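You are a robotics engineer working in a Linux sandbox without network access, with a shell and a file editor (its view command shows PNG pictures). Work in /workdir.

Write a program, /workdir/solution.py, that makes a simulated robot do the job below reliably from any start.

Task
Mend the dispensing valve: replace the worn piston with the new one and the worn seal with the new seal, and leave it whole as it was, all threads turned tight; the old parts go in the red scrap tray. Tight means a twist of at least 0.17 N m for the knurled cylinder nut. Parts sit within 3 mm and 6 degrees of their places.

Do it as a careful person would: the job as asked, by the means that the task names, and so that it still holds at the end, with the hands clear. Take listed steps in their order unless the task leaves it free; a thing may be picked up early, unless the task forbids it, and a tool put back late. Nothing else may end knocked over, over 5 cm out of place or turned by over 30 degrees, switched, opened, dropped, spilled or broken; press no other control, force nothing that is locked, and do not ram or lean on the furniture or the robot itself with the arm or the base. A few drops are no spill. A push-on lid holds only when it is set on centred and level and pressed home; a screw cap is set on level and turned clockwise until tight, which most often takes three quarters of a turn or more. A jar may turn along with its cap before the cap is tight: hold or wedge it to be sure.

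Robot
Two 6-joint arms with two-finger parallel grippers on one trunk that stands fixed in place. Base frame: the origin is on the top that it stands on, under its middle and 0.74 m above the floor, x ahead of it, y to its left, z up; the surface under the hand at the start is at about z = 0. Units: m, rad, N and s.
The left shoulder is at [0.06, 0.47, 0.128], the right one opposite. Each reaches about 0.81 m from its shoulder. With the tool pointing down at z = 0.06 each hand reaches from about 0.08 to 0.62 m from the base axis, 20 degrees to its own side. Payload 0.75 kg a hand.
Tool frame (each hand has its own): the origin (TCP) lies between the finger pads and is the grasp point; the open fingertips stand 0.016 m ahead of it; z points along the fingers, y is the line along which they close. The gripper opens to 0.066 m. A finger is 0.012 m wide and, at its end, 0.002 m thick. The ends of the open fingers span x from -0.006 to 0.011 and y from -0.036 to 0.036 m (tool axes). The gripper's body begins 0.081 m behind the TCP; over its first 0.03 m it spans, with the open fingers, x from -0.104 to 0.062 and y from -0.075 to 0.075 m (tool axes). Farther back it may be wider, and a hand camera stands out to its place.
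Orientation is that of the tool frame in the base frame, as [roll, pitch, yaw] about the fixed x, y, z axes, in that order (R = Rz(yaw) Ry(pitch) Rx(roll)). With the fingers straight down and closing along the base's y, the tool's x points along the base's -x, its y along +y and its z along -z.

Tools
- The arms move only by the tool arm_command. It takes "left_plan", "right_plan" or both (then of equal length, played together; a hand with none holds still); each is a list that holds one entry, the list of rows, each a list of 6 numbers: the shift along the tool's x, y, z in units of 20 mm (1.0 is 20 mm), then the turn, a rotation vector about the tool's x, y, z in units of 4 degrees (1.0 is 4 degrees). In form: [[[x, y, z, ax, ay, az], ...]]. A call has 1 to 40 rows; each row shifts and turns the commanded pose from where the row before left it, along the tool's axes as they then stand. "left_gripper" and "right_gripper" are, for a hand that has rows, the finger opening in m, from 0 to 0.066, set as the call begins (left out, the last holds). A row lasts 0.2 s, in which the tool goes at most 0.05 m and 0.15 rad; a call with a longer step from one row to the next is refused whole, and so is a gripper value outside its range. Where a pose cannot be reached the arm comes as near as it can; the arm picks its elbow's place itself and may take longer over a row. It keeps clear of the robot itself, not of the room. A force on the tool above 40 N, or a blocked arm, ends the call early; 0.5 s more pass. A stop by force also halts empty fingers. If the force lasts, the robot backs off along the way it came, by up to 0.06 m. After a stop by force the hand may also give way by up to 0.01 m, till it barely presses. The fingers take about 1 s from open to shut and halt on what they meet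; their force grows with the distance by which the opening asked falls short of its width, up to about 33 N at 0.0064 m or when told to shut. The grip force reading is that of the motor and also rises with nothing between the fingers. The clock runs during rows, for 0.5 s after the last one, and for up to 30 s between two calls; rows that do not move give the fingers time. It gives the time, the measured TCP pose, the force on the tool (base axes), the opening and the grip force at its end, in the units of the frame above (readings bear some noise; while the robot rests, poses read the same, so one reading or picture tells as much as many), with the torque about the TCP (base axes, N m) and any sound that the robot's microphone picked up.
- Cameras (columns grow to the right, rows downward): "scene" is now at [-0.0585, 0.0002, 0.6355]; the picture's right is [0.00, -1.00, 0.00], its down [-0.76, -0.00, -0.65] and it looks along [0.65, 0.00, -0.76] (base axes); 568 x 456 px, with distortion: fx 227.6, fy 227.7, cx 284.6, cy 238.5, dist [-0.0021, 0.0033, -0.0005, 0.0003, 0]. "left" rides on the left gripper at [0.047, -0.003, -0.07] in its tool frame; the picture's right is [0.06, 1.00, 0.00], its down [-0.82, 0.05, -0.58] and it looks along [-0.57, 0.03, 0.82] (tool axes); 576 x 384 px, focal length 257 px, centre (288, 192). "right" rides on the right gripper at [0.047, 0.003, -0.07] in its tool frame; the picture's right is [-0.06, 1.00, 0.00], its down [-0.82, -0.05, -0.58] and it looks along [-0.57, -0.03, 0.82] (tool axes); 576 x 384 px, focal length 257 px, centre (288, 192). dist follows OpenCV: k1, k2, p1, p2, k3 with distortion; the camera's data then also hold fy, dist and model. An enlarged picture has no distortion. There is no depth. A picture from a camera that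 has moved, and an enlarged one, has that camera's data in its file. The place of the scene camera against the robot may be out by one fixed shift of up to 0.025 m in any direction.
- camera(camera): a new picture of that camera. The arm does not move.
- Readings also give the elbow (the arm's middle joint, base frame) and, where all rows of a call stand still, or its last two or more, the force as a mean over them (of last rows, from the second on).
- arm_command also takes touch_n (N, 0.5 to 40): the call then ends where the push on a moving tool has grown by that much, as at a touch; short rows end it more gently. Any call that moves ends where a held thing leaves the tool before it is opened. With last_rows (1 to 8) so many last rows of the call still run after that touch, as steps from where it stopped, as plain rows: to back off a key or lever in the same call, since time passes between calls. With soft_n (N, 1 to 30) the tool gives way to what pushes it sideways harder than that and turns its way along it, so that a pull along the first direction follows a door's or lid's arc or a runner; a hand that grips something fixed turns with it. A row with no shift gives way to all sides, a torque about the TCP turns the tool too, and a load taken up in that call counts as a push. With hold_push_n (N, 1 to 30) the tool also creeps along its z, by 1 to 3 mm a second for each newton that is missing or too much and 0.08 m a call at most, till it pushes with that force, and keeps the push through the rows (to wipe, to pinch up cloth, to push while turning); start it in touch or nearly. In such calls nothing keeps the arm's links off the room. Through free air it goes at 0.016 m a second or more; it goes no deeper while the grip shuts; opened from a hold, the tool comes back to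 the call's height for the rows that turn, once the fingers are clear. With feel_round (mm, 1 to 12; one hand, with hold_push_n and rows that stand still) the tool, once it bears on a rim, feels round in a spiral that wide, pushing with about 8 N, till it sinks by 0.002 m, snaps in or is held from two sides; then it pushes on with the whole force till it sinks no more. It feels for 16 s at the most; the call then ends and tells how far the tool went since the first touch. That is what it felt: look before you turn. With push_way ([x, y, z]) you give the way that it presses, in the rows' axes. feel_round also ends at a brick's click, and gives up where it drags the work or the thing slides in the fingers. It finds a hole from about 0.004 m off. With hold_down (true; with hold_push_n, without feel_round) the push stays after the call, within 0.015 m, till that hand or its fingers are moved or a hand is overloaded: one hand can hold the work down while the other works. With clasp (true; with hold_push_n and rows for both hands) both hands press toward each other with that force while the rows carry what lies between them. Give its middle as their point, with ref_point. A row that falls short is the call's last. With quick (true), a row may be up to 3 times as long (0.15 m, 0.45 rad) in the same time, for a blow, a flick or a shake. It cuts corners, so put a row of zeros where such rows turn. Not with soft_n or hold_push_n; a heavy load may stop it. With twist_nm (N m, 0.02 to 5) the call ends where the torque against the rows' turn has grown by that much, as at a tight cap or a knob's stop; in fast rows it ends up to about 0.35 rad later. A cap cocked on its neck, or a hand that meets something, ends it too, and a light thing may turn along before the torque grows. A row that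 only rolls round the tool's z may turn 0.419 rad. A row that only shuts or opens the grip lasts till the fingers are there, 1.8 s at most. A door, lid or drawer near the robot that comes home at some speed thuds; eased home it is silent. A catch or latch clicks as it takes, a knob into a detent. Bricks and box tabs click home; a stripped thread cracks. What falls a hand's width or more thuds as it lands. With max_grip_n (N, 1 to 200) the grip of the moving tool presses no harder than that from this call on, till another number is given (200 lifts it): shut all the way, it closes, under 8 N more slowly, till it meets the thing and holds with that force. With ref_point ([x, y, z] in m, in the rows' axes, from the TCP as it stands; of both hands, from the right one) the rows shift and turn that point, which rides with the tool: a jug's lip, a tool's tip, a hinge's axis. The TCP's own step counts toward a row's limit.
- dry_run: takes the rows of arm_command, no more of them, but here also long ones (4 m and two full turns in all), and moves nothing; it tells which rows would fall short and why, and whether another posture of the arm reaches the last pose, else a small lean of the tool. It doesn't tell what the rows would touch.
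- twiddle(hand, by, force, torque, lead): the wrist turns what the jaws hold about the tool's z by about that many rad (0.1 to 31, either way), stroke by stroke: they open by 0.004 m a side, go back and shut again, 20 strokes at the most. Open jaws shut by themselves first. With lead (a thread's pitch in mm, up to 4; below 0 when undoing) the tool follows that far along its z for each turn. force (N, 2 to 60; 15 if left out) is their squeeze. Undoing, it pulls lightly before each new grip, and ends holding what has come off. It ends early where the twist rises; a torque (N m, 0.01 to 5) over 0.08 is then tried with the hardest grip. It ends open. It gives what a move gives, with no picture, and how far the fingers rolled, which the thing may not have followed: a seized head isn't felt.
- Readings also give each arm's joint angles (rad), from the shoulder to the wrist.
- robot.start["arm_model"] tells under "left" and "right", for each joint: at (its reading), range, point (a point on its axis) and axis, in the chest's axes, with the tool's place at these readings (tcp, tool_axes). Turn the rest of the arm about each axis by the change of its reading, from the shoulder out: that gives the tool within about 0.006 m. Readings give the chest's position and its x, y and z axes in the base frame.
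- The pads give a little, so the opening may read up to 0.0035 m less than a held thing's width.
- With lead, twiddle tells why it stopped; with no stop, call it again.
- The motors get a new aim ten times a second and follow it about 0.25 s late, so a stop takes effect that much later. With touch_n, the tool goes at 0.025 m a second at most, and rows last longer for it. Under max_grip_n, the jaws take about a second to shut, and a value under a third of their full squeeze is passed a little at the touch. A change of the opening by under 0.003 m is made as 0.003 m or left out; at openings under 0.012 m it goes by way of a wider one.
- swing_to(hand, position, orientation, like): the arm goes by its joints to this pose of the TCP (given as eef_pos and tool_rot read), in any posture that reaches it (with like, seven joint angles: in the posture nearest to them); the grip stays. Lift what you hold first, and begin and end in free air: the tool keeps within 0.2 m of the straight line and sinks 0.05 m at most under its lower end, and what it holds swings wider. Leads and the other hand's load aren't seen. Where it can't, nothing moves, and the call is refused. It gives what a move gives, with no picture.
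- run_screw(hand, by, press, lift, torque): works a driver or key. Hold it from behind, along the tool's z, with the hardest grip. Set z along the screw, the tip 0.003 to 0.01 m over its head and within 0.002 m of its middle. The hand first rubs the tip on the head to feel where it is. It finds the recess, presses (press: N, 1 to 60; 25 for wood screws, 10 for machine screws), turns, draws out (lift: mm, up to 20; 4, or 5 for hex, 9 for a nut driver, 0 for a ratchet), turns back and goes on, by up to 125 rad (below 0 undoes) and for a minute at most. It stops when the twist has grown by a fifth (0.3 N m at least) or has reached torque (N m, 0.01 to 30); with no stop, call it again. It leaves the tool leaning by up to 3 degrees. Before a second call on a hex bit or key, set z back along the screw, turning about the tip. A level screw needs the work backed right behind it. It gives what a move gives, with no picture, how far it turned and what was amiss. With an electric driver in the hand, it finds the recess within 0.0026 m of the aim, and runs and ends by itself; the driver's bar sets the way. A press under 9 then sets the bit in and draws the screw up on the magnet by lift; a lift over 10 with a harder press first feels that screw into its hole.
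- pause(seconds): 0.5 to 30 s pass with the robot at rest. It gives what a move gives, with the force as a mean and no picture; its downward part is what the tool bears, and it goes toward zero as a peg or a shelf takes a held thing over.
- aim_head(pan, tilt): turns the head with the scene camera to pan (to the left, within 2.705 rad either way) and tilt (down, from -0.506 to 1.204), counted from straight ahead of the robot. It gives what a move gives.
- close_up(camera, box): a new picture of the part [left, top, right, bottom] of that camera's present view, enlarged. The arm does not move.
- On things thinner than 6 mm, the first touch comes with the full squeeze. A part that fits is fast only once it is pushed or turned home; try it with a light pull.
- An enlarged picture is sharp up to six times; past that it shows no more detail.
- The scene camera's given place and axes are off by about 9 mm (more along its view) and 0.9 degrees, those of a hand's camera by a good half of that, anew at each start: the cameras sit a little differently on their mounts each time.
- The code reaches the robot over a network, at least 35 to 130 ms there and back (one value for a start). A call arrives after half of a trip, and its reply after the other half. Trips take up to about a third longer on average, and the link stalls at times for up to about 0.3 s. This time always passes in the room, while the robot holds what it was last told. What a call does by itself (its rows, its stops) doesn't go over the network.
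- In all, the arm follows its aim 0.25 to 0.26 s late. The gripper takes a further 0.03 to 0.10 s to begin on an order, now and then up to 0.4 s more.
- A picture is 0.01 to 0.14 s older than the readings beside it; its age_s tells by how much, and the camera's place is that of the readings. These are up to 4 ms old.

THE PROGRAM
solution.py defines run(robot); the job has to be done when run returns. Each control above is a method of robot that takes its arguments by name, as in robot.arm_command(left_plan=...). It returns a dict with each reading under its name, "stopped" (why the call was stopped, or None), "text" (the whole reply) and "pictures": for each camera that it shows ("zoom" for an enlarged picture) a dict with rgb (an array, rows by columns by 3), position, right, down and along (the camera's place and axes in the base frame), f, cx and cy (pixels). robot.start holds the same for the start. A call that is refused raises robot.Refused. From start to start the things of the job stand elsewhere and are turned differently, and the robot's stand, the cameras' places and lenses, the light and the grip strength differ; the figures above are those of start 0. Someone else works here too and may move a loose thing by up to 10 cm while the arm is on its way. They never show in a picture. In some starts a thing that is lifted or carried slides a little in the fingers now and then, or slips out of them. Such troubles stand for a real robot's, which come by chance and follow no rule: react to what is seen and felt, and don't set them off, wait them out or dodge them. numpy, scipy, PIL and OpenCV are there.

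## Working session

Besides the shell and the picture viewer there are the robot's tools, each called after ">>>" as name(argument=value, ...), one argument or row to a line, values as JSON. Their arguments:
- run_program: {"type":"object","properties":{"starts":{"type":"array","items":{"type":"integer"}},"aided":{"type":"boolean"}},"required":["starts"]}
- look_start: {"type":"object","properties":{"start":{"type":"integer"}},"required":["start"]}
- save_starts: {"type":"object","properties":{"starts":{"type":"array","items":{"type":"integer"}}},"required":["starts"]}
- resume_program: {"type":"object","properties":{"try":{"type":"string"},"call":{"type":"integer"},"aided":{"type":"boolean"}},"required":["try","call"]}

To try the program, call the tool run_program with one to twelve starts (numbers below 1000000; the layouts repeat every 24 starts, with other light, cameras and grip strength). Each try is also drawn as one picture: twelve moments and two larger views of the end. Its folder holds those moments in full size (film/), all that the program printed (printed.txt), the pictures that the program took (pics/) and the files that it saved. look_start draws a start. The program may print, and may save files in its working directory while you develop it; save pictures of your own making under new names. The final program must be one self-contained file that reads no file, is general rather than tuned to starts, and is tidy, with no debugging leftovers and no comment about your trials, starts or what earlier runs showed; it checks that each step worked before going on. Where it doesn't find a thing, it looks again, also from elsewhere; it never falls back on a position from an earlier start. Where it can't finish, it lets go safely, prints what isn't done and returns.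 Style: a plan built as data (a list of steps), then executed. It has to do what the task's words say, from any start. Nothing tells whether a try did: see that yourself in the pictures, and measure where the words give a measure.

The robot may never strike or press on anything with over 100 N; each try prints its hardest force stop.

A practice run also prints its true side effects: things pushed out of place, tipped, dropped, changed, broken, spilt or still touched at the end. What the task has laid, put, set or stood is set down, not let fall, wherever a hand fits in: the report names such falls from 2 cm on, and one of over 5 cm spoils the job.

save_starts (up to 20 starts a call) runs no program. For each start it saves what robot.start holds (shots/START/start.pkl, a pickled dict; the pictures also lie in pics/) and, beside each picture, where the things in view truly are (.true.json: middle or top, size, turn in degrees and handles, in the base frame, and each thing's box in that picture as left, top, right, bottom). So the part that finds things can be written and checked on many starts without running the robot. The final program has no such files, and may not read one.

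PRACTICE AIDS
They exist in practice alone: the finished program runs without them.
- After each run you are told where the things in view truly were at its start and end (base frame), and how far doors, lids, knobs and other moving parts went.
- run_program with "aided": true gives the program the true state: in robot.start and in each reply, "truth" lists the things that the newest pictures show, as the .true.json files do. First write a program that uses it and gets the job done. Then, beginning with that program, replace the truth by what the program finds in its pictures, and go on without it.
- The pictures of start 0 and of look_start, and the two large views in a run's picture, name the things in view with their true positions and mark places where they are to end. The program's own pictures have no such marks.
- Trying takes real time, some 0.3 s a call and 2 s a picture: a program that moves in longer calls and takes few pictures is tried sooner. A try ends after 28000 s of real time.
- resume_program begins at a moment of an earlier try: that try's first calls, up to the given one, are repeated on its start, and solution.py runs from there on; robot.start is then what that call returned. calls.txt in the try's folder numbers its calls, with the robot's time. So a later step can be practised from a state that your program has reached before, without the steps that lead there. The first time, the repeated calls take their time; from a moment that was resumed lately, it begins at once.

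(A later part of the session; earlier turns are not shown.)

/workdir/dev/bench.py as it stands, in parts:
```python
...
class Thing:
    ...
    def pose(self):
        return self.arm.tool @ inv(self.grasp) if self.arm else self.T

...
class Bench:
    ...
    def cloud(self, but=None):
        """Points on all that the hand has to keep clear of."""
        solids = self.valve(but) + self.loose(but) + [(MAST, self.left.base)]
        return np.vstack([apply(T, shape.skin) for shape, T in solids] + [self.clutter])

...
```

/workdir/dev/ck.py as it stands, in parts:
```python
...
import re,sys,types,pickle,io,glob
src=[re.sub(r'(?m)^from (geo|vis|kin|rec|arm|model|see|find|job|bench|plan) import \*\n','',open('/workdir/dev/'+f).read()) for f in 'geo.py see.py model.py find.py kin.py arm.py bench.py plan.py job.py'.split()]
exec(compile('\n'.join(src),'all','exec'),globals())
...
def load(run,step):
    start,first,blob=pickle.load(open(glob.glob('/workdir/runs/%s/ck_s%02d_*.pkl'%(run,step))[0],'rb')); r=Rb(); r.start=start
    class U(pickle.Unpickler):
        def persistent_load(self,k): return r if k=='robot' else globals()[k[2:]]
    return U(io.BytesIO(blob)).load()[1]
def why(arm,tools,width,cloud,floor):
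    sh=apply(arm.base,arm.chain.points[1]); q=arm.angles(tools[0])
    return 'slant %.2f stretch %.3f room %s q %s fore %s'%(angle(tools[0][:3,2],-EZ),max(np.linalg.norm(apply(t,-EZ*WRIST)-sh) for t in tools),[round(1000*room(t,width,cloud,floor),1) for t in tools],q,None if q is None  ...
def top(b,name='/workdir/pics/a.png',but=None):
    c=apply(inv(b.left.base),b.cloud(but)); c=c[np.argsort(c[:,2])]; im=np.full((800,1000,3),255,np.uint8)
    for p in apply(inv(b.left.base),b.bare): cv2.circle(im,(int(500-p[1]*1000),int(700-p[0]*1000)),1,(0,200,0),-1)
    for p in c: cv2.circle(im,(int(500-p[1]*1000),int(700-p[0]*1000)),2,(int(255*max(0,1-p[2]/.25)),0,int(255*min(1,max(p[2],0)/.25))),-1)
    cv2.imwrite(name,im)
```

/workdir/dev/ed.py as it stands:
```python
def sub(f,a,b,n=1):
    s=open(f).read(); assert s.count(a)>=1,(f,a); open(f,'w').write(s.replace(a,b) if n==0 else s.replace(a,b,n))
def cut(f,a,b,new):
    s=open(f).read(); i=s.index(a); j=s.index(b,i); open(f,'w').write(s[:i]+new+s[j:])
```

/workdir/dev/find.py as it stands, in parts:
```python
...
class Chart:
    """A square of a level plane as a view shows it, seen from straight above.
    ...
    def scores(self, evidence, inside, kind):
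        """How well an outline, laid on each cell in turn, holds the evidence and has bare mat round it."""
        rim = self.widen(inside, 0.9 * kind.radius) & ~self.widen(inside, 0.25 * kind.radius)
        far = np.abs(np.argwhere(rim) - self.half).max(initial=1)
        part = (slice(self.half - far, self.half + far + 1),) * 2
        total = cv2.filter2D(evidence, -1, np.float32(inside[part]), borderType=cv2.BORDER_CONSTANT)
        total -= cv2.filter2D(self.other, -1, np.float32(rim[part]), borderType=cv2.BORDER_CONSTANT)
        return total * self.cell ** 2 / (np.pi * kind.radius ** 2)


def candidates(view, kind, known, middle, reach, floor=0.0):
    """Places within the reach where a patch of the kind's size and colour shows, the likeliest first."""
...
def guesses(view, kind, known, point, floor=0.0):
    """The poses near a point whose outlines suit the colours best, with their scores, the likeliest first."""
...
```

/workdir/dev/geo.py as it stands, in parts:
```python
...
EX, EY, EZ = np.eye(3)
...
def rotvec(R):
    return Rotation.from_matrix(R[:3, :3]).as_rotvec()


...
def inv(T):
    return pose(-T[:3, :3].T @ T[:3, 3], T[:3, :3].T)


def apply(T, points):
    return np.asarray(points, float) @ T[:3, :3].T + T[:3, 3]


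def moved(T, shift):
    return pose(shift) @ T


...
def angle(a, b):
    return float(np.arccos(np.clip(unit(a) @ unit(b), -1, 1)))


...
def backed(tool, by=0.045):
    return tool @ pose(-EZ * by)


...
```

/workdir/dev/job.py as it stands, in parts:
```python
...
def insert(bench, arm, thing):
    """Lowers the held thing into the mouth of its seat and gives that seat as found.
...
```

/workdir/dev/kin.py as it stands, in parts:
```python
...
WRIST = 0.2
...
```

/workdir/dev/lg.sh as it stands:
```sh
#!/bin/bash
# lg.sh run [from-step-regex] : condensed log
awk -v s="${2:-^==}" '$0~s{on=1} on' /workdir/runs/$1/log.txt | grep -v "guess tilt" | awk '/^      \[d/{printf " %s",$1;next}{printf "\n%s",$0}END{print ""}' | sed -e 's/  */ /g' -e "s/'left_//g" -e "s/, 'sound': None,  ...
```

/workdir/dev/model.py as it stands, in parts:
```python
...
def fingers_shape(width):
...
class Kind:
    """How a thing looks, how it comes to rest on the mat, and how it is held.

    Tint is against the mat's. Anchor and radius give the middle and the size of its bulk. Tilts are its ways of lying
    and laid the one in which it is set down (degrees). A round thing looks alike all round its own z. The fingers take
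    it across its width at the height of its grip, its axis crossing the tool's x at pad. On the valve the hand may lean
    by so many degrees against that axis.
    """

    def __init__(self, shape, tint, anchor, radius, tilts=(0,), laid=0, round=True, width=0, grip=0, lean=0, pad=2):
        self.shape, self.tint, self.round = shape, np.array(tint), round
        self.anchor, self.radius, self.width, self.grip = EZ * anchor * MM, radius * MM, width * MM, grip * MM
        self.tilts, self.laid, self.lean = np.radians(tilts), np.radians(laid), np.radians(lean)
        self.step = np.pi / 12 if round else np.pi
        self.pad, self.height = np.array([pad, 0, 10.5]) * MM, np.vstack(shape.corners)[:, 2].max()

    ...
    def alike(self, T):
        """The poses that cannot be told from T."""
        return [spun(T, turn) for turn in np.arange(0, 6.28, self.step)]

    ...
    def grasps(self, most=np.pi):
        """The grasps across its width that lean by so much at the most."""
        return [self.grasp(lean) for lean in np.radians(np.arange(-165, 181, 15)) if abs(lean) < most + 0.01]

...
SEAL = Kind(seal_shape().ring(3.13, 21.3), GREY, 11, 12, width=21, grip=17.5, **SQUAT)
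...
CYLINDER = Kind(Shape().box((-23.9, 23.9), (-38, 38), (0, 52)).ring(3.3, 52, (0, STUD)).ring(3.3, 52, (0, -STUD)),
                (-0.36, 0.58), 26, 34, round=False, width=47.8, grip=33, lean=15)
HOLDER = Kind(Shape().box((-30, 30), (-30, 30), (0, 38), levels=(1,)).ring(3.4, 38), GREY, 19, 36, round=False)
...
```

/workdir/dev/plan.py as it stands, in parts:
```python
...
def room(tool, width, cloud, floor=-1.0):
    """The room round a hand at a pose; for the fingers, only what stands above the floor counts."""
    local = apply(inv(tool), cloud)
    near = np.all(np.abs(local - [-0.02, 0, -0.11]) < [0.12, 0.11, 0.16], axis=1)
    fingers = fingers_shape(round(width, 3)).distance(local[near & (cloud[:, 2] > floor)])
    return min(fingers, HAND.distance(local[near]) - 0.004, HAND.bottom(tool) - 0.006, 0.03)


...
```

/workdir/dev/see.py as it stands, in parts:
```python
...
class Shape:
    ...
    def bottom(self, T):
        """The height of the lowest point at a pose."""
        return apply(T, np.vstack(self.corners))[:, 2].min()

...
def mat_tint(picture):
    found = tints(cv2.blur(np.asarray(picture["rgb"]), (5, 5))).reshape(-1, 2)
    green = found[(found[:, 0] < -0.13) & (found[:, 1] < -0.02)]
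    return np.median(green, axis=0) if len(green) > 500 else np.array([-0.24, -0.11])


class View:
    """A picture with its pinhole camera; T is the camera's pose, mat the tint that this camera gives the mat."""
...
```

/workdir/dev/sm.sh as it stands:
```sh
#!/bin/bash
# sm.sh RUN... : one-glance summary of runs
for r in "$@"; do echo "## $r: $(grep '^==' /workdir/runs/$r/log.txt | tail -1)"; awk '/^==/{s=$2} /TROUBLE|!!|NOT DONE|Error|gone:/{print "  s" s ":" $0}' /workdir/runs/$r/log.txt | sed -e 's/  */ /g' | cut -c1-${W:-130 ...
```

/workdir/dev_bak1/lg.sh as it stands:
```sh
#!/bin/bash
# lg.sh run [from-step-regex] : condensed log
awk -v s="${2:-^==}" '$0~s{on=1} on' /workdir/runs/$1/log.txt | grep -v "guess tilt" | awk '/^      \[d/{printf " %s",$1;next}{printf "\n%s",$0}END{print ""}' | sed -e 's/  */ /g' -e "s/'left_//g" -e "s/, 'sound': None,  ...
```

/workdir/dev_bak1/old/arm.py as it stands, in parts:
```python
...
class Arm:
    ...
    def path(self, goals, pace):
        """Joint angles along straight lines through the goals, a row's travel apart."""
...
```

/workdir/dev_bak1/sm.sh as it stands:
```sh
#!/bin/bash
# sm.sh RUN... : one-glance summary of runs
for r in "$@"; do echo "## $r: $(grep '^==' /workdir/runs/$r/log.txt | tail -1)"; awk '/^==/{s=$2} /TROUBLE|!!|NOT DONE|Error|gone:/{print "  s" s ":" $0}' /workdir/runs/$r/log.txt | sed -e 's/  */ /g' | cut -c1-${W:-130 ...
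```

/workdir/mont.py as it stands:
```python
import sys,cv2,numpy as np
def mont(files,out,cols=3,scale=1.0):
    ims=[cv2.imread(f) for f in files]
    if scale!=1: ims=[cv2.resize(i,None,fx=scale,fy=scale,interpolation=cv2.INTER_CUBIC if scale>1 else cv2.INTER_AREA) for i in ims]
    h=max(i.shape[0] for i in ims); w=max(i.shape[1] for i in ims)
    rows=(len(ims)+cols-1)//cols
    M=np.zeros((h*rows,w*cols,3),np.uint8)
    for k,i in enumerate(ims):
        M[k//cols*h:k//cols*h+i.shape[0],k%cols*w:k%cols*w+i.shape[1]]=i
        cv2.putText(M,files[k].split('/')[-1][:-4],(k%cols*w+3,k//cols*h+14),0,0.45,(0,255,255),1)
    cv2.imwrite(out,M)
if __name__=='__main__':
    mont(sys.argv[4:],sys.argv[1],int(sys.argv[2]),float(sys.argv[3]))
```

>>> run_program(
  starts=[84,85,86,87,88,89],
)

```text
start 84: the program ran to its end; ended at 981 s after 588 calls; force stops 0; side effects: none; picture: runs/034_start84/film.png
truly, at the start (base frame, m): new seal middle [0.319, 0.178, 0.011], turned 51.0 degrees; new piston middle [0.234, -0.035, 0.029], turned -57.0 degrees; blue air cylinder middle [0.3, 0.05, 0.098], turned -90.0 degrees; knurled cylinder nut middle [0.3, 0.079, 0.131], turned -90.0 degrees; knurled cylinder nut middle [0.3, 0.021, 0.131], turned -90.0 degrees; scrap top [0.3, 0.315, 0.004], turned -90.0 degrees; red scrap tray middle [0.3, 0.315, 0.014], turned -90.0 degrees; black valve coil middle [0.251, -0.385, 0.016], turned -90.0 degrees; blue valve coil middle [0.343, -0.385, 0.016], turned -90.0 degrees; manifold bar middle [0.272, -0.6, 0.035], turned -90.0 degrees; knurled coil nut middle [0.435, -0.466, 0.007], turned -90.0 degrees; blue valve coil middle [0.251, -0.323, 0.016], turned -90.0 degrees; black valve coil middle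 [0.343, -0.323, 0.016], turned -90.0 degrees; knurled coil nut middle [0.435, -0.408, 0.007], turned -90.0 degrees; knurled coil nut middle [0.435, -0.35, 0.007], turned -90.0 degrees; valve leaflet middle [0.579, 0.081, 0.133], turned -96.0 degrees
truly, at the end (base frame, m): blue air cylinder middle [0.3, 0.05, 0.098], turned -90.0 degrees; knurled cylinder nut middle [0.3, 0.079, 0.131], turned 23.0 degrees; knurled cylinder nut middle [0.3, 0.021, 0.131], turned 12.0 degrees; worn piston middle [0.292, 0.304, 0.017], turned 32.0 degrees; worn seal middle [0.338, 0.316, 0.015], turned 0.0 degrees; scrap top [0.3, 0.315, 0.004], turned -90.0 degrees; black valve coil middle [0.251, -0.385, 0.016], turned -90.0 degrees; blue valve coil middle [0.343, -0.385, 0.016], turned -90.0 degrees; manifold bar middle [0.272, -0.6, 0.035], turned -90.0 degrees; blue valve coil middle [0.251, -0.323, 0.016], turned -90.0 degrees; black valve coil middle [0.343, -0.323, 0.016], turned -90.0 degrees; knurled coil nut middle [0.435, -0.466, 0.007], turned -90.0 degrees; knurled coil nut middle [0.435, -0.408, 0.007], turned -90.0 degrees; red scrap tray middle [0.3, 0.315, 0.014], turned -90.0 degrees; knurled coil nut middle [0.435, -0.35, 0.007], turned -90.0 degrees; valve island leaflet middle [0.609, -0.6, 0.133], turned -90.0 degrees

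start 85: the program ran to its end; ended at 1188 s after 725 calls; force stops 0; side effects: none; picture: runs/034_start85/film.png
truly, at the start (base frame, m): new seal middle [0.218, -0.111, 0.011], turned 100.0 degrees; new piston middle [0.174, -0.007, 0.025], turned -124.0 degrees; blue air cylinder middle [0.3, 0.15, 0.098], turned -90.0 degrees; knurled cylinder nut middle [0.3, 0.179, 0.131], turned -90.0 degrees; knurled cylinder nut middle [0.3, 0.121, 0.131], turned -90.0 degrees; scrap top [0.3, 0.415, 0.004], turned -90.0 degrees; red scrap tray middle [0.3, 0.415, 0.014], turned -90.0 degrees; manifold bar middle [0.272, -0.5, 0.035], turned -90.0 degrees; valve leaflet middle [0.592, 0.304, 0.133], turned -90.0 degrees; knurled coil nut middle [0.435, -0.366, 0.007], turned -90.0 degrees; black valve coil middle [0.251, -0.285, 0.016], turned -90.0 degrees; blue valve coil middle [0.343, -0.285, 0.016], turned -90.0 degrees; knurled coil nut middle [0.435, -0.308, 0.007], turned -90.0 degrees; valve island leaflet middle [0.609, -0.5, 0.133], turned -90.0 degrees; blue valve coil middle [0.251, -0.223, 0.016], turned -90.0 degrees; black valve coil middle [0.343, -0.223, 0.016], turned -90.0 degrees
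truly, at the end (base frame, m): blue air cylinder middle [0.3, 0.15, 0.098], turned -90.0 degrees; knurled cylinder nut middle [0.3, 0.179, 0.131], turned 25.0 degrees; knurled cylinder nut middle [0.3, 0.121, 0.131], turned 9.0 degrees; worn piston middle [0.299, 0.403, 0.017], turned 48.0 degrees; worn seal middle [0.342, 0.415, 0.015], turned 1.0 degrees; scrap top [0.3, 0.415, 0.004], turned -90.0 degrees; manifold bar middle [0.272, -0.5, 0.035], turned -90.0 degrees; red scrap tray middle [0.3, 0.415, 0.014], turned -90.0 degrees; knurled coil nut middle [0.435, -0.366, 0.007], turned -90.0 degrees; black valve coil middle [0.251, -0.285, 0.016], turned -90.0 degrees; blue valve coil middle [0.343, -0.285, 0.016], turned -90.0 degrees; knurled coil nut middle [0.435, -0.308, 0.007], turned -90.0 degrees; valve island leaflet middle [0.609, -0.5, 0.133], turned -90.0 degrees; blue valve coil middle [0.251, -0.223, 0.016], turned -90.0 degrees; black valve coil middle [0.343, -0.223, 0.016], turned -90.0 degrees; valve leaflet middle [0.592, 0.304, 0.133], turned -90.0 degrees

start 86: the program ran to its end; ended at 428 s after 256 calls; force stops 0; side effects: none; picture: runs/034_start86/film.png
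truly, at the start (base frame, m): new seal middle [0.372, 0.053, 0.011], turned -30.0 degrees; new piston middle [0.205, 0.116, 0.029], turned -44.0 degrees; blue air cylinder middle [0.3, 0.05, 0.098], turned -90.0 degrees; knurled cylinder nut middle [0.3, 0.079, 0.131], turned -90.0 degrees; knurled cylinder nut middle [0.3, 0.021, 0.131], turned -90.0 degrees; scrap top [0.3, 0.315, 0.004], turned -90.0 degrees; red scrap tray middle [0.3, 0.315, 0.014], turned -90.0 degrees; black valve coil middle [0.251, -0.385, 0.016], turned -90.0 degrees; blue valve coil middle [0.343, -0.385, 0.016], turned -90.0 degrees; valve leaflet middle [0.564, 0.19, 0.133], turned -81.0 degrees; manifold bar middle [0.272, -0.6, 0.035], turned -90.0 degrees; knurled coil nut middle [0.435, -0.466, 0.007], turned -90.0 degrees; blue valve coil middle [0.251, -0.323, 0.016], turned -90.0 degrees; black valve coil middle [0.343, -0.323, 0.016], turned -90.0 degrees; knurled coil nut middle [0.435, -0.408, 0.007], turned -90.0 degrees; knurled coil nut middle [0.435, -0.35, 0.007], turned -90.0 degrees
truly, at the end (base frame, m): new seal middle [0.372, 0.053, 0.011], turned -30.0 degrees; new piston middle [0.205, 0.116, 0.029], turned -44.0 degrees; yellow return spring middle [0.24, 0.209, 0.01], turned -104.0 degrees; blue air cylinder middle [0.139, 0.209, 0.026], turned -90.0 degrees; knurled cylinder nut middle [0.3, 0.189, 0.007], turned 87.0 degrees; knurled cylinder nut middle [0.079, 0.128, 0.007], turned 2.0 degrees; worn piston middle [0.316, 0.333, 0.017], turned -150.0 degrees; worn seal middle [0.278, 0.313, 0.015], turned 0.0 degrees; scrap top [0.3, 0.315, 0.004], turned -90.0 degrees; red scrap tray middle [0.3, 0.315, 0.014], turned -90.0 degrees; valve leaflet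 middle [0.564, 0.19, 0.133], turned -81.0 degrees; black valve coil middle [0.251, -0.385, 0.016], turned -90.0 degrees; blue valve coil middle [0.343, -0.385, 0.016], turned -90.0 degrees; manifold bar middle [0.272, -0.6, 0.035], turned -90.0 degrees; blue valve coil middle [0.251, -0.323, 0.016], turned -90.0 degrees; knurled coil nut middle [0.435, -0.466, 0.007], turned -90.0 degrees
Trouble: the new seal cannot be got at.
Trouble: the new seal cannot be got at.
Trouble: the new seal cannot be got at.
Trouble: the new seal cannot be got at.
Trouble: the new seal cannot be got at.
Trouble: the new seal cannot be got at.
<run_path>.Halt: too many troubles

start 87: the program ran to its end; ended at 34 s after 74 calls; force stops 0; side effects: none; picture: runs/034_start87/film.png
truly, at the start (base frame, m): new seal middle [0.175, 0.023, 0.011], turned -150.0 degrees; new piston middle [0.339, 0.186, 0.029], turned 77.0 degrees; blue air cylinder middle [0.3, 0.05, 0.098], turned -90.0 degrees; knurled cylinder nut middle [0.3, 0.079, 0.131], turned -90.0 degrees; knurled cylinder nut middle [0.3, 0.021, 0.131], turned -90.0 degrees; scrap top [0.3, 0.315, 0.004], turned -90.0 degrees; red scrap tray middle [0.3, 0.315, 0.014], turned -90.0 degrees; valve leaflet middle [0.539, 0.209, 0.133], turned -107.0 degrees; black valve coil middle [0.251, -0.385, 0.016], turned -90.0 degrees; blue valve coil middle [0.343, -0.385, 0.016], turned -90.0 degrees; manifold bar middle [0.272, -0.6, 0.035], turned -90.0 degrees; knurled coil nut middle [0.435, -0.466, 0.007], turned -90.0 degrees; blue valve coil middle [0.251, -0.323, 0.016], turned -90.0 degrees; black valve coil middle [0.343, -0.323, 0.016], turned -90.0 degrees; knurled coil nut middle [0.435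, -0.408, 0.007], turned -90.0 degrees; knurled coil nut middle [0.435, -0.35, 0.007], turned -90.0 degrees
truly, at the end (base frame, m): new seal middle [0.175, 0.023, 0.011], turned -150.0 degrees; new piston middle [0.339, 0.186, 0.029], turned 77.0 degrees; blue air cylinder middle [0.3, 0.05, 0.098], turned -90.0 degrees; knurled cylinder nut middle [0.3, 0.079, 0.131], turned -90.0 degrees; knurled cylinder nut middle [0.3, 0.021, 0.131], turned -90.0 degrees; scrap top [0.3, 0.315, 0.004], turned -90.0 degrees; black valve coil middle [0.251, -0.385, 0.016], turned -90.0 degrees; blue valve coil middle [0.343, -0.385, 0.016], turned -90.0 degrees; manifold bar middle [0.272, -0.6, 0.035], turned -90.0 degrees; knurled coil nut middle [0.435, -0.466, 0.007], turned -90.0 degrees; blue valve coil middle [0.251, -0.323, 0.016], turned -90.0 degrees; black valve coil middle [0.343, -0.323, 0.016], turned -90.0 degrees; knurled coil nut middle [0.435, -0.408, 0.007], turned -90.0 degrees; red scrap tray middle [0.3, 0.315, 0.014], turned -90.0 degrees; knurled coil nut middle [0.435, -0.35, 0.007], turned -90.0 degrees; valve island leaflet middle [0.609, -0.6, 0.133], turned -90.0 degrees
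Trouble: the valve is nowhere to be seen.
Trouble: the valve is nowhere to be seen.
Trouble: the valve is nowhere to be seen.
Trouble: the valve is nowhere to be seen.
Trouble: the valve is nowhere to be seen.
Trouble: the valve is nowhere to be seen.
<run_path>.Halt: too many troubles

start 88: the program ran to its end; ended at 1199 s after 781 calls; force stops 1, the hardest at 40 N; side effects: none; picture: runs/034_start88/film.png
truly, at the start (base frame, m): new seal middle [0.172, 0.162, 0.011], turned 121.0 degrees; new piston middle [0.379, 0.006, 0.029], turned 32.0 degrees; blue air cylinder middle [0.3, 0.05, 0.098], turned -90.0 degrees; knurled cylinder nut middle [0.3, 0.079, 0.131], turned -90.0 degrees; knurled cylinder nut middle [0.3, 0.021, 0.131], turned -90.0 degrees; scrap top [0.3, 0.315, 0.004], turned -90.0 degrees; red scrap tray middle [0.3, 0.315, 0.014], turned -90.0 degrees; black valve coil middle [0.251, -0.385, 0.016], turned -90.0 degrees; blue valve coil middle [0.343, -0.385, 0.016], turned -90.0 degrees; manifold bar middle [0.272, -0.6, 0.035], turned -90.0 degrees; knurled coil nut middle [0.435, -0.466, 0.007], turned -90.0 degrees; blue valve coil middle [0.251, -0.323, 0.016], turned -90.0 degrees; black valve coil middle [0.343, -0.323, 0.016], turned -90.0 degrees; knurled coil nut middle [0.435, -0.408, 0.007], turned -90.0 degrees; knurled coil nut middle [0.435, -0.35, 0.007], turned -90.0 degrees; valve leaflet middle [0.564, 0.183, 0.133], turned -92.0 degrees
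truly, at the end (base frame, m): yellow return spring middle [0.299, 0.188, 0.01], turned -55.0 degrees; blue air cylinder middle [-0.002, 0.207, 0.026], turned -90.0 degrees; knurled cylinder nut middle [0.06, 0.127, 0.007], turned 46.0 degrees; worn piston middle [0.285, 0.297, 0.017], turned 31.0 degrees; worn seal middle [0.335, 0.315, 0.015], turned 0.0 degrees; scrap top [0.301, 0.315, 0.004], turned -90.0 degrees; black valve coil middle [0.251, -0.385, 0.016], turned -90.0 degrees; blue valve coil middle [0.343, -0.385, 0.016], turned -90.0 degrees; manifold bar middle [0.272, -0.6, 0.035], turned -90.0 degrees; piston holder middle [0.4, -0.085, 0.019], turned -90.0 degrees; knurled coil nut middle [0.435, -0.466, 0.007], turned -90.0 degrees; blue valve coil middle [0.251, -0.323, 0.016], turned -90.0 degrees; black valve coil middle [0.343, -0.323, 0.016], turned -90.0 degrees; knurled coil nut middle [0.435, -0.408, 0.007], turned -90.0 degrees; knurled coil nut middle [0.435, -0.35, 0.007], turned -90.0 degrees; valve island leaflet middle [0.609, -0.6, 0.133], turned -90.0 degrees
Trouble: the left arm was stopped: stopped in row 2 (left hand): the force on the tool passed its limit at 40 N (the readings are from after the stop); the commanded pose is now the measured one.
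Trouble: the new piston is nowhere to be seen.
Trouble: the new piston is nowhere to be seen.
Trouble: the new piston is nowhere to be seen.
Trouble: the new piston is nowhere to be seen.
Trouble: the new piston is nowhere to be seen.
<run_path>.Halt: too many troubles

start 89: the program ran to its end; ended at 1042 s after 644 calls; force stops 0; side effects: none; picture: runs/034_start89/film.png
truly, at the start (base frame, m): new seal middle [0.186, 0.082, 0.011], turned -135.0 degrees; new piston middle [0.382, 0.155, 0.029], turned -78.0 degrees; blue air cylinder middle [0.3, 0.1, 0.098], turned -90.0 degrees; knurled cylinder nut middle [0.3, 0.129, 0.131], turned -90.0 degrees; knurled cylinder nut middle [0.3, 0.071, 0.131], turned -90.0 degrees; scrap top [0.3, 0.365, 0.004], turned -90.0 degrees; red scrap tray middle [0.3, 0.365, 0.014], turned -90.0 degrees; manifold bar middle [0.272, -0.55, 0.035], turned -90.0 degrees; black valve coil middle [0.251, -0.335, 0.016], turned -90.0 degrees; blue valve coil middle [0.343, -0.335, 0.016], turned -90.0 degrees; knurled coil nut middle [0.435, -0.416, 0.007], turned -90.0 degrees; knurled coil nut middle [0.435, -0.358, 0.007], turned -90.0 degrees; blue valve coil middle [0.251, -0.273, 0.016], turned -90.0 degrees; black valve coil middle [0.343, -0.273, 0.016], turned -90.0 degrees; knurled coil nut middle [0.435, -0.3, 0.007], turned -90.0 degrees; valve island leaflet middle [0.609, -0.55, 0.133], turned -90.0 degrees
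truly, at the end (base frame, m): blue air cylinder middle [0.3, 0.101, 0.098], turned -90.0 degrees; knurled cylinder nut middle [0.3, 0.129, 0.131], turned 20.0 degrees; knurled cylinder nut middle [0.3, 0.071, 0.131], turned 10.0 degrees; worn piston middle [0.3, 0.355, 0.017], turned 47.0 degrees; worn seal middle [0.34, 0.365, 0.015], turned 0.0 degrees; scrap top [0.3, 0.365, 0.004], turned -90.0 degrees; manifold bar middle [0.272, -0.55, 0.035], turned -90.0 degrees; red scrap tray middle [0.3, 0.365, 0.014], turned -90.0 degrees; black valve coil middle [0.251, -0.335, 0.016], turned -90.0 degrees; blue valve coil middle [0.343, -0.335, 0.016], turned -90.0 degrees; knurled coil nut middle [0.435, -0.416, 0.007], turned -90.0 degrees; knurled coil nut middle [0.435, -0.358, 0.007], turned -90.0 degrees; blue valve coil middle [0.251, -0.273, 0.016], turned -90.0 degrees; black valve coil middle [0.343, -0.273, 0.016], turned -90.0 degrees; knurled coil nut middle [0.435, -0.3, 0.007], turned -90.0 degrees; valve island leaflet middle [0.609, -0.55, 0.133], turned -90.0 degrees
```

```bash
cd /workdir/dev; W=130 ./lg.sh 034_start87 | head -24; ./sm.sh 034_start85 034_start88 034_start89; ls ../runs/034_start87/pics | head; python3 ../mont.py ../pics/a.png 3 1 $(ls ../runs/034_start87/pics/*.png | sed -n '4,9p')
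```

```text
== 0 look over the bench call 0 t 0
 TROUBLE the valve is nowhere to be seen | call 14
 TROUBLE the valve is nowhere to be seen | call 26
 TROUBLE the valve is nowhere to be seen | call 38
 TROUBLE the valve is nowhere to be seen | call 50
 TROUBLE the valve is nowhere to be seen | call 62
 TROUBLE the valve is nowhere to be seen | call 74
HALT
## 034_start85: == 16 take the hands clear call 724 t 1184
 s8: !! out of step [ 6.06 6.13 -11.68 -8.22 7.34 18.39] [ -2.82 -17.77 -4.03 7.87 1.16 -15.46]
## 034_start88: == 11 fit the new piston call 276 t 498
 s11: !! clock: 568.2 | left_eef_pos: [0.3073, 0.0637, 0.0843] | left_tool_rot: [3.088, 0.147, 1.775] | left_ft_force: [-3.3, 3.6,
 s11: TROUBLE the left arm was stopped: stopped in row 2 (left hand): the force on the tool passed its limit at 40 N (the readings
 s11: TROUBLE the new piston is nowhere to be seen | call 406
 s11: TROUBLE the new piston is nowhere to be seen | call 499
 s11: TROUBLE the new piston is nowhere to be seen | call 592
 s11: TROUBLE the new piston is nowhere to be seen | call 687
 s11: TROUBLE the new piston is nowhere to be seen | call 781
## 034_start89: == 16 take the hands clear call 643 t 1038
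000_left.json
000_left.png
000_right.json
000_right.png
000_scene.json
000_scene.png
005_scene.json
005_scene.png
006_scene.json
006_scene.png
```

View /workdir/pics/a.png

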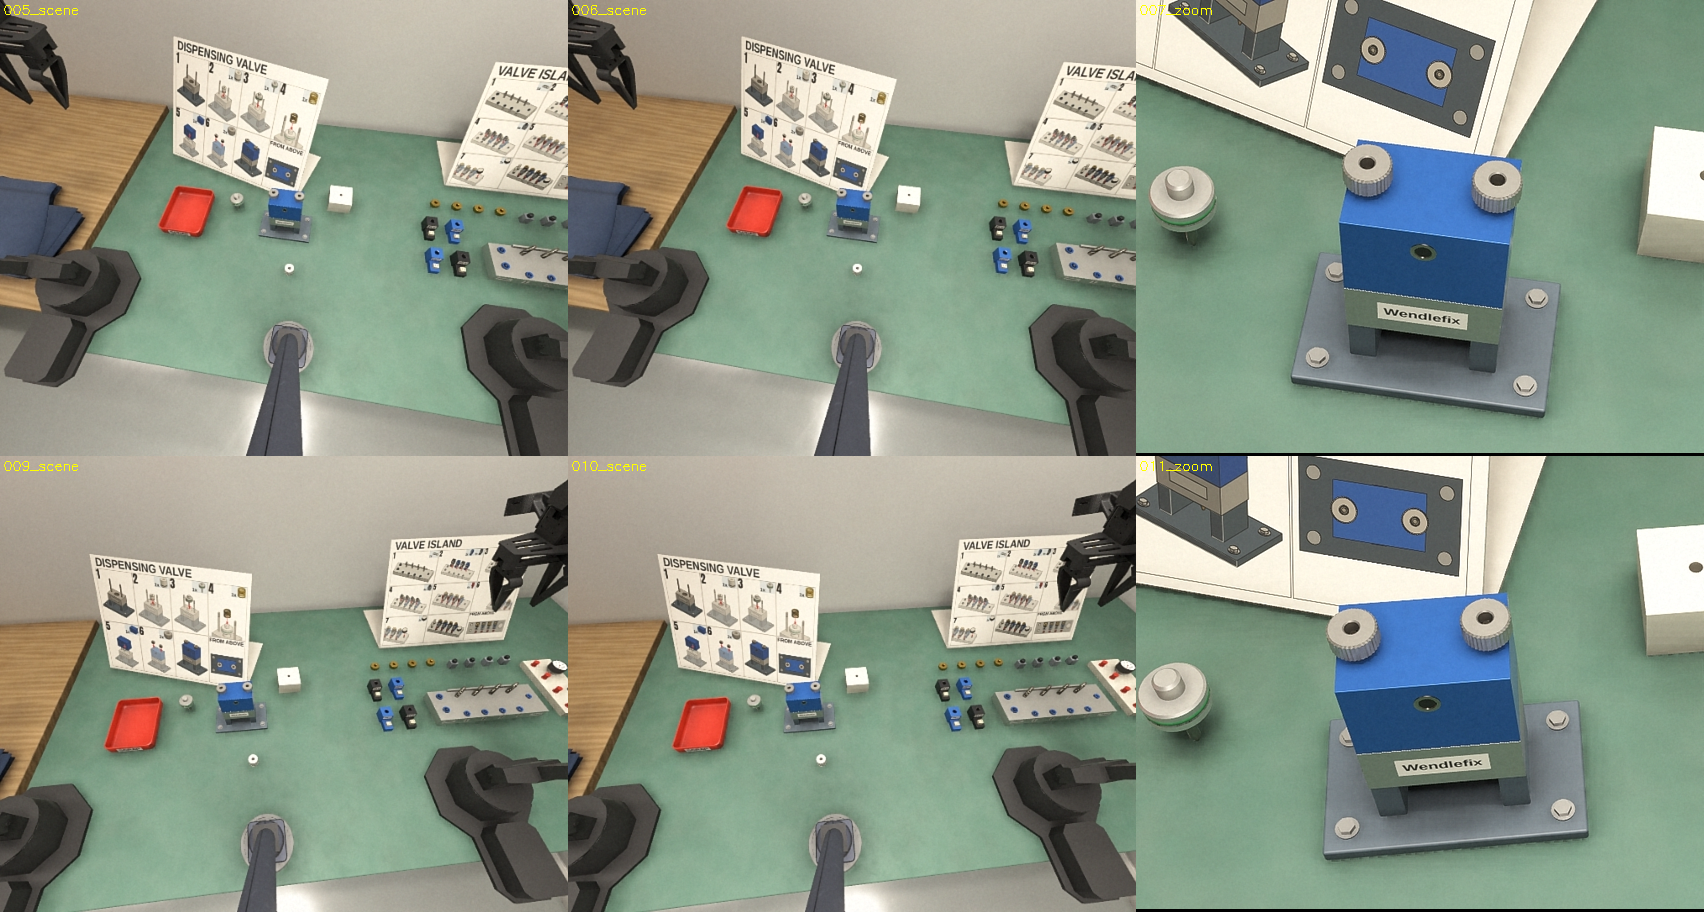

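```bash
cd /workdir/dev; cat > /tmp/q.py <<'E'
import builtins,sys,json,pickle,glob; sys.path.insert(0,'/workdir/dev')
builtins.log=lambda *a:0; builtins.keep=lambda *a,**k:0
from bench import *
import find
np.set_printoptions(precision=2,suppress=True,linewidth=200)
orig=Chart.scores
def test(pic,mat,true,tag):
    view=View(pic,mat=mat); lift=pose([0,0,.072]); view.T=inv(lift)@view.T; out=tag+': '
    for w in (1,0.4):
        def sc(self,e,i,k):
            o=self.other; self.other=o*np.float32(w); r=orig(self,e,i,k); self.other=o; return r
        Chart.scores=sc
        C=candidates(view,CYLINDER,[],np.array([.3,.05,0]),.3); d=np.linalg.norm(C[:,:2]-true[:2],axis=1)
        if len(d) and d.min()<.04:
            G=guesses(view,CYLINDER,[],C[d.argmin()]); out+='[w%.1f rank %d/%d best %.2f yaw %s] '%(w,d.argmin(),len(C),G[0][0] if G else -9,np.array([rotvec(g)[2] for _,g in G[:2]]))
        else: out+='[w%.1f NONE] '%w
    print(out)
for s in (0,1,2,5,9,12,14,15,16,17,19,21,22):
    st=pickle.load(open(f'../shots/{s}/start.pkl','rb')); T={t['name']:t for t in json.load(open(f'../shots/{s}/pics/000_scene.true.json'))['things']}
    if 'blue air cylinder' in T: test(st['pictures']['scene'],mat_tint(st['pictures']['scene']),np.array(T['blue air cylinder']['centre']),str(s))
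def pic(f):
    d=json.load(open(f)); d['rgb']=cv2.imread(f[:-4]+'png')[:,:,::-1]; return d
for n in ('006','010','014'): test(pic(f'../runs/034_start87/pics/{n}_scene.json'),mat_tint(pic('../runs/034_start87/pics/000_scene.json')),np.array([.3,.05]),'87 '+n)
E
python3 /tmp/q.py
```

```text
0: [w1.0 rank 0/1 best 0.43 yaw [-0.   0.1]] [w0.4 rank 0/1 best 0.84 yaw [-0.   0.1]] 
1: [w1.0 rank 0/1 best 0.56 yaw [-0.   0.1]] [w0.4 rank 0/1 best 0.99 yaw [-0.   0.1]] 
2: [w1.0 rank 0/1 best 0.38 yaw [0.1  0.21]] [w0.4 rank 0/1 best 0.82 yaw [ 0.1 -0. ]] 
5: [w1.0 rank 0/1 best 0.43 yaw [-0.   0.1]] [w0.4 rank 0/1 best 0.95 yaw [-0.   0.1]] 
9: [w1.0 rank 0/1 best 0.42 yaw [0.1  0.21]] [w0.4 rank 0/1 best 0.86 yaw [ 0.1 -0. ]] 
12: [w1.0 rank 0/1 best 0.51 yaw [-0.   0.1]] [w0.4 rank 0/1 best 0.92 yaw [-0.   0.1]] 
14: [w1.0 rank 0/1 best 0.48 yaw [-0.   0.1]] [w0.4 rank 0/1 best 0.91 yaw [-0.   0.1]] 
15: [w1.0 rank 0/1 best 0.02 yaw [-0.]] [w0.4 rank 0/1 best 0.81 yaw [-0.  -0.1]] 
16: [w1.0 rank 0/1 best 0.45 yaw [-0.  -0.1]] [w0.4 rank 0/1 best 0.91 yaw [-0.  -0.1]] 
17: [w1.0 rank 0/1 best 0.52 yaw [-0.   0.1]] [w0.4 rank 0/1 best 0.95 yaw [-0.   0.1]] 
19: [w1.0 rank 0/2 best 0.29 yaw [-0.   0.1]] [w0.4 rank 0/2 best 0.74 yaw [-0.   0.1]] 
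21: [w1.0 rank 0/1 best 0.47 yaw [-0.   0.1]] [w0.4 rank 0/1 best 0.91 yaw [-0.   0.1]] 
22: [w1.0 rank 0/2 best 0.49 yaw [-0.   0.1]] [w0.4 rank 0/2 best 0.84 yaw [-0.   0.1]] 
87 006: [w1.0 rank 0/1 best -9.00 yaw []] [w0.4 rank 0/1 best 0.64 yaw [ 0.1 -0. ]] 
87 010: [w1.0 rank 0/1 best -9.00 yaw []] [w0.4 rank 0/1 best 0.60 yaw [-0.   0.1]] 
87 014: [w1.0 rank 0/1 best -9.00 yaw []] [w0.4 rank 0/1 best 0.66 yaw [-0.   0.1]] 
```

```bash
cd /workdir/dev; cat > /tmp/e.py <<'E'
import sys; sys.path.insert(0,'/workdir/dev')
from ed import *
sub('model.py','width=0, grip=0, lean=0, pad=2):','width=0, grip=0, lean=0, pad=2,\n                 alone=1.0):')
sub('model.py','self.shape, self.tint, self.round = shape, np.array(tint), round','self.shape, self.tint, self.round, self.alone = shape, np.array(tint), round, alone')
sub('model.py','by so many degrees against that axis.','by so many degrees against that axis. Alone is how much it counts, in a search, that the mat round it is bare.')
sub('model.py','width=47.8, grip=33, lean=15)','width=47.8, grip=33, lean=15, alone=0.4)')
sub('find.py','total -= cv2.filter2D(self.other','total -= kind.alone * cv2.filter2D(self.other')
E
python3 /tmp/e.py; cat > /tmp/q.py <<'E'
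import sys; sys.path.insert(0,'/workdir/dev')
from ck import *
b=load('034_start86',10); top(b); th=b.things['new seal']; c=b.cloud(th); print(th.middle)
for arm in b.arms:
  print(arm.side,arm.calibrated)
  for g in SEAL.grasps(.8):
    rows=[]
    for T in SEAL.alike(th.T):
        tool=T@g; tips=fingers_shape(.035).bottom(tool); tools=[tool,backed(tool),moved(tool,EZ*.035)]
        sh=apply(arm.base,arm.chain.points[1]); st=max(np.linalg.norm(apply(t,-EZ*WRIST)-sh) for t in tools)
        r=min(room(t,.035,c,tips-.0005) for t in tools)
        if st<.62: rows.append((r,'lean %.0f spin %.0f '%(np.degrees(angle(g[:3,2],-EZ))*np.sign(g[1,2]),np.degrees(rotvec(T)[2]))+why(arm,tools,.035,c,tips-.0005).replace('np.float64','')))
    for r in sorted(rows,key=lambda r:-r[0])[:1]: print(r[1])
E
python3 /tmp/q.py; python3 ../mont.py ../pics/b.png 2 0.9 ../pics/a.png $(ls ../runs/034_start86/d*glance.jpg | tail -1)
```

```text
[0.02 0.05 0.01]
left True
lean -45 spin 69 slant 0.79 stretch 0.581 room [(-5.3), (-17.6), (-1.7)] q [0.72 0.91 1.03 0.51 1.82 0.77] fore ((0.018), [True, True, True])
lean -30 spin 47 slant 1.12 stretch 0.574 room [(-50.3), (-49.8), (-40.1)] q [0.61 0.99 1.08 0.83 1.87 0.29] fore ((-0.04), [True, True, True])
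lean -15 spin 35 slant 1.39 stretch 0.609 room [(-63.4), (-55.2), (-51.6)] q [0.61 1.21 0.81 1.   2.14 0.16] fore ((-0.04), [False, False, False])
lean 15 spin -91 slant 1.35 stretch 0.612 room [(-50.6), (-32.6), (-50.5)] q [ 0.62  1.21  0.77  0.95  2.16 -2.73] fore ((-0.041), [False, False, False])
lean 30 spin -101 slant 1.21 stretch 0.558 room [(-50.4), (-44.9), (-41.6)] q None fore None
lean 45 spin -58 slant 0.82 stretch 0.610 room [(-3.4), (-6.5), (-2.0)] q [ 0.77  1.03  0.8   0.43  2.03 -2.13] fore ((0.027), [True, False, True])
right True
lean -45 spin 110 slant 1.21 stretch 0.612 room [(-42.5), (-26.6), (-7.5)] q None fore None
lean 45 spin -24 slant 1.21 stretch 0.608 room [(-39.3), (-23.4), (-4.3)] q None fore None
```

View /workdir/pics/b.png

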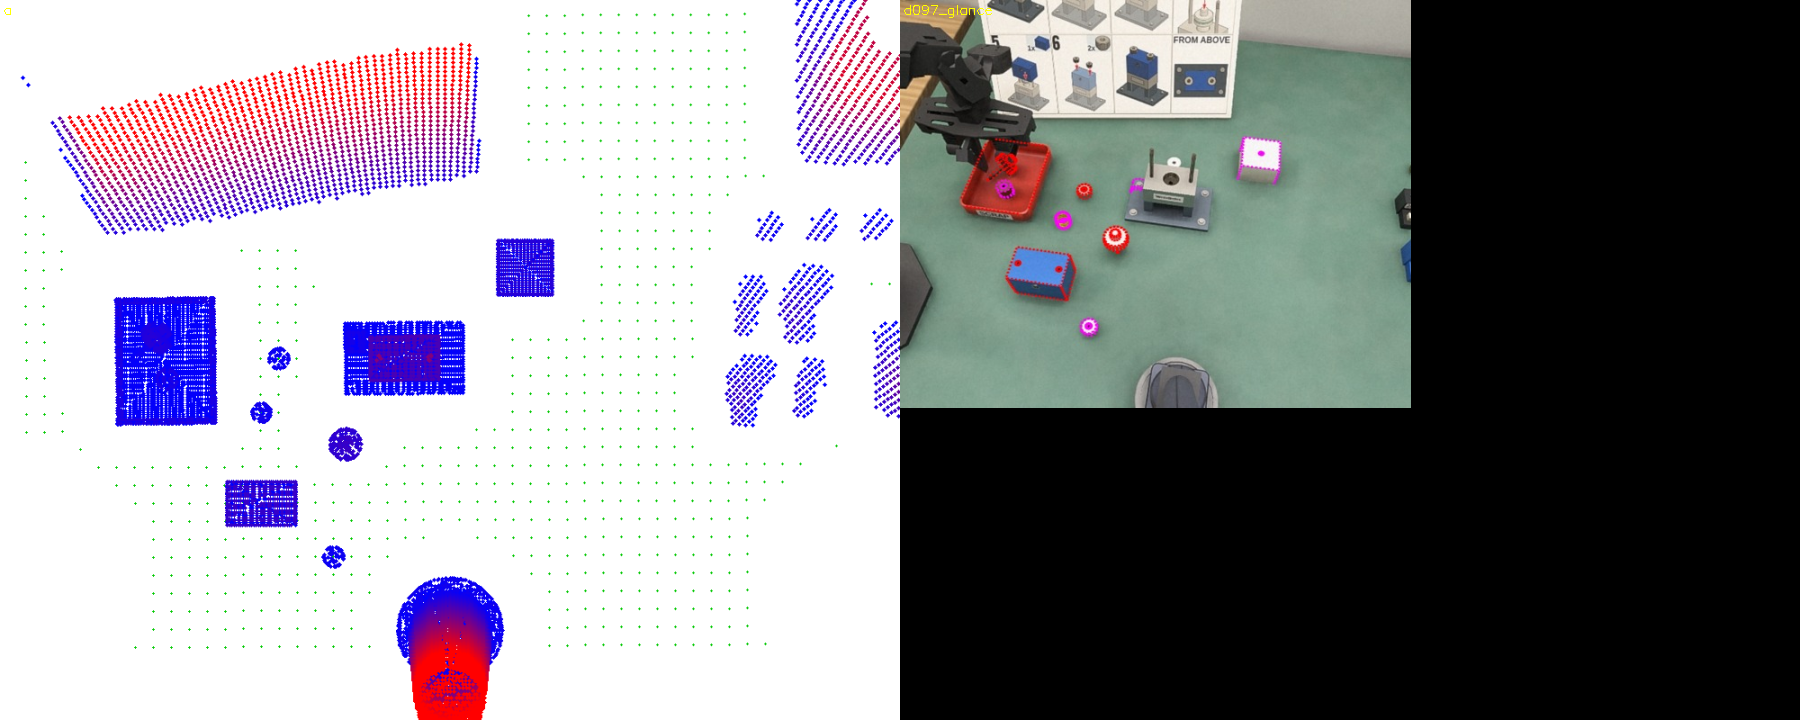

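```bash
cd /workdir/dev; W=110 ./lg.sh 034_start86 | grep -n "seek\|^== [0-4]" | head -14; W=135 ./lg.sh 034_start88 '^== 11' | head -52
```

```text
2:== 0 look over the bench call 0 t 0
4: seek tray [ 0. 269.67 14. ] sure 0.99 [d003]
5: seek holder [ 102. -138. 19.] sure 0.90 [d004]
6: seek new piston [-82.67 68.67 25. ] sure 0.64 [d005]
7: seek new seal [-28. 52. 11.] sure 0.35 [d006]
8: seek new seal [-30. -52. 11.] sure 0.34 [d007]
9: seek new seal [ 22. -52. 11.] sure 0.32 [d008]
10: seek new seal [-206. 326. 11.] sure 0.20 [d009]
11: seek new seal [22. 54. 11.] sure 0.46 [d010]
12:== 1 find out where the hands truly are call 16 t 4
31:== 2 find the new seal call 42 t 53 [d020]
33: seek new seal [-30. -52. 11.] sure 0.29 [d021]
34: seek new seal [-24. 52. 11.] sure 0.27 [d022]
35: seek new seal [ 22. -52. 11.] sure 0.26 [d023]

== 11 fit the new piston call 276 t 498 [d093]
 tray amiss 0 of 16245
 travel t 506 miss [ 0.81 -1.29 0.07 0.28 -2.53 0.94] q [ 0.87 0.87 0.67 0.19 1.64 -1.52]
 sight new piston sure 1.11 [ 0.45 -1.26 1.05] [d094]
 move t 509 miss [-0.07 -0.05 -0.7 -0.57 -3.63 -0.27] w 0.0468 F [5.9, -7.1, 2.4]
 measure new piston share 0.88 n 532 [-0.16 0.54 -0.02 -0.78 -4.48 0. ] [d095]
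 move t 514 miss [-0.21 0.2 -7.86 9.69 12.26 -0.44] w 0.0324 F [-6.6, 8.2, -5.3]
 measure new piston share 0.86 n 446 [ 0.33 -0.03 0.96 11.14 10.37 -0.11] [d096]
 travel t 520 miss [-0.31 2.24 0.18 3.33 0.78 -1.06] q [ 1.03 0.3 1.31 -0.01 1.34 -0.32]
 move t 522 miss [ 1.15 -1.53 1.09 -3.58 -2.88 5.43] w 0.0324 F [-0.7, -0.2, 0.8]
 look share 0.87 n 230 [-0.4 -0.14 -0.12 0.06 -0.97 -2.33] [d097]
 measure new piston share 0.85 n 441 [ 0. -0.05 0. -0.98 -0.87 -0. ] [d098]
 move t 524 miss [-1.69 -0.23 -1.71 -0.62 3.71 -3.5 ] w 0.0324 F [2.7, -6.7, 0.8]
 trimmed in 4 [ 0.06 -0.19]
 sunk to [-0.01 0.45 29.79] rim 34.0 tilt [ 4.14 -12.23]
 move t 535 miss [-0. -0.2 2.42 -1.63 -3.07 0.46] w 0.0324 F [4.5, -9.7, 0.8]
 pushed with 0 [ 0.15 -0.06 26.54] [0.02 0.01]
 move t 538 miss [ 0.37 -0.64 5.48 -7.59 -2.71 2.01] w 0.0324 F [-1.2, 1.2, 9.0]
 pushed with 0 [ 0.51 -0.8 26.35] [ 0.39 -0.49]
 move t 541 miss [-0.02 0.19 1.01 -2.1 -3.09 3.25] w 0.0324 F [0.5, 0.8, 6.4]
 pushed with 7 [ 0.13 0.31 23.37] [0.01 0.4 ]
 move t 545 miss [ 0.28 0.3 2.66 -6.64 -1.51 5.22] w 0.0324 F [0.4, -2.3, 11.5]
 pushed with 7 [ 0.35 0.18 22.03] [0.29 0.46]
 move t 548 miss [-0.37 2.12 1.34 -3.07 -0.83 1.6 ] w 0.0324 F [4.6, -7.1, 17.2]
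 pushed with 14 [-0.33 2.19 19.37] [-0.37 2.32]
 move t 551 miss [-0.08 1.27 1.61 2.21 0.59 2.91] w 0.0324 F [0.3, 4.2, 12.3]
 pushed with 14 [-0.11 1.6 16.98] [-0.09 1.51]
 move t 554 miss [-0.18 1.18 2.27 -2.68 -2.07 0.73] w 0.0324 F [5.5, -6.1, 17.4]
 pushed with 14 [-0.08 1.27 15.26] [-0.16 1.38]
 move t 558 miss [-0.18 1.05 2.7 -1.67 -0.58 -1.37] w 0.0324 F [3.7, -4.2, 19.2]
 pushed with 21 [-0.16 1.19 13.96] [-0.18 1.25]
 move t 561 miss [-0.98 3.66 -1.28 5.16 4.68 0.89] w 0.0324 F [10.4, -15.2, 28.7]
 pushed with 28 [-1.22 4.15 8.68] [-1.03 3.94]
 move t 564 miss [-0.19 3.29 -0.33 3.99 4.21 2.39] w 0.0324 F [10.0, -12.2, 27.4]
 pushed with 28 [-0.4 3.72 4.34] [-0.23 3.56]
 move t 567 miss [-0.34 2.53 0.45 7.69 4.23 3.65] w 0.0324 F [7.0, -9.7, 24.7]
 pushed with 28 [-0.56 3.14 0.8 ] [-0.39 2.82]
 !! clock: 568.2 | left_eef_pos: [0.3073, 0.0637, 0.0843] | left_tool_rot: [3.088, 0.147, 1.775] | left_ft_force: [-3.3, 3.6, 2.2] | le
 TROUBLE the left arm was stopped: stopped in row 2 (left hand): the force on the tool passed its limit at 40 N (the readings are from 
 move t 573 miss [-1.14 0.71 -7.47 16.34 10.18 -3.93] w 0.0536 F [1.0, -0.1, -3.1] [d099]
 tray amiss 0 of 16245
 seek new piston [153.53 -56.57 25. ] sure 0.25 [d100]
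 seek new piston [20.2 42.1 25. ] sure 0.19 [d101]
 seek new piston [-26.67 -24. 97. ] sure 0.28 [d102]
 seek new piston [-34.67 24. 97. ] sure 0.34 [d103]
 seek new piston [160. -54. 25.] sure 0.25 [d104]
 seek new piston [160. -56.67 25. ] sure 0.29 [d105]
 seek new piston [-213.33 322. 25. ] sure 0.13 [d106]
 seek new piston [162.67 204.67 25. ] sure 0.28 [d107]
 seek new piston [ 26.67 -366. 25. ] sure 0.26 [d108] [d109]
 tray amiss 0 of 16245
```

```bash
cd /workdir/dev; python3 - <<'E'
import pickle,numpy as np
np.set_printoptions(precision=3,suppress=True,linewidth=200)
C=pickle.load(open('../runs/034_start88/calls.pkl','rb'))
for i,(n,kw,r,t) in enumerate(C):
    if n=='arm_command' and 556<r['clock']<574: print(i,r['clock'],np.array(r['left_eef_pos']),np.array(r['left_tool_rot']),r['left_ft_force'],r['left_ft_torque'],r['left_width'],kw.get('left_gripper'),len(kw['left_plan'][0]))
    if n=='arm_command' and 568<r['clock']<569: print(np.array(kw['left_plan'][0])*[20,20,20,4,4,4]); print(r['text'][-420:])
E
cd ../runs/034_start88; python3 ../../mont.py ../../pics/a.png 3 0.9 d098*.jpg d099*.jpg d103*.jpg
```

```text
303 557.5 [0.308 0.058 0.108] [3.074 0.181 1.763] [3.7, -4.2, 19.2] [-0.46, -0.14, 0.03] 0.0324 None 13
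304 560.8 [0.307 0.06  0.103] [3.079 0.175 1.765] [10.4, -15.2, 28.7] [-0.03, 0.0, 0.01] 0.0324 None 13
305 564.0 [0.308 0.06  0.099] [3.079 0.175 1.765] [10.0, -12.2, 27.4] [0.02, 0.14, 0.04] 0.0324 None 13
306 567.3 [0.308 0.059 0.095] [3.077 0.171 1.766] [7.0, -9.7, 24.7] [-0.02, 0.1, 0.08] 0.0324 None 13
307 568.2 [0.307 0.064 0.084] [3.088 0.147 1.775] [-3.3, 3.6, 2.2] [-0.19, 0.03, -0.03] 0.0432 0.047 4
[[-18.461   8.671 -42.224  -2.476  -6.376  -0.262]
 [  0.      0.      0.      0.      0.     -0.   ]
 [  0.      0.      0.     -0.      0.      0.   ]
 [  0.      0.      0.      0.      0.      0.   ]]
0.01, -0.4701, 0.4301]
left joints allow a turn about the tool's z of: [2.618, -3.316]
chest position: [-0.0001, -0.0001, 0.1279]
chest axes: [[1.0, 0.0, 0.0], [0.0, 1.0, 0.0], [0.0, 0.0, 1.0]]
head pan, tilt: [0.15, 1.049]
stops so far: 1, the hardest at 40 N
stopped in row 2 (left hand): the force on the tool passed its limit at 40 N (the readings are from after the stop); the commanded pose is now the measured one
309 570.5 [0.308 0.064 0.084] [3.082 0.148 1.771] [1.1, -3.1, 1.6] [0.02, -0.04, -0.03] 0.0536 0.053200000000000004 4
310 573.1 [0.304 0.074 0.121] [3.086 0.127 1.775] [1.0, -0.1, -3.1] [-0.14, 0.01, 0.02] 0.0536 None 10
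```

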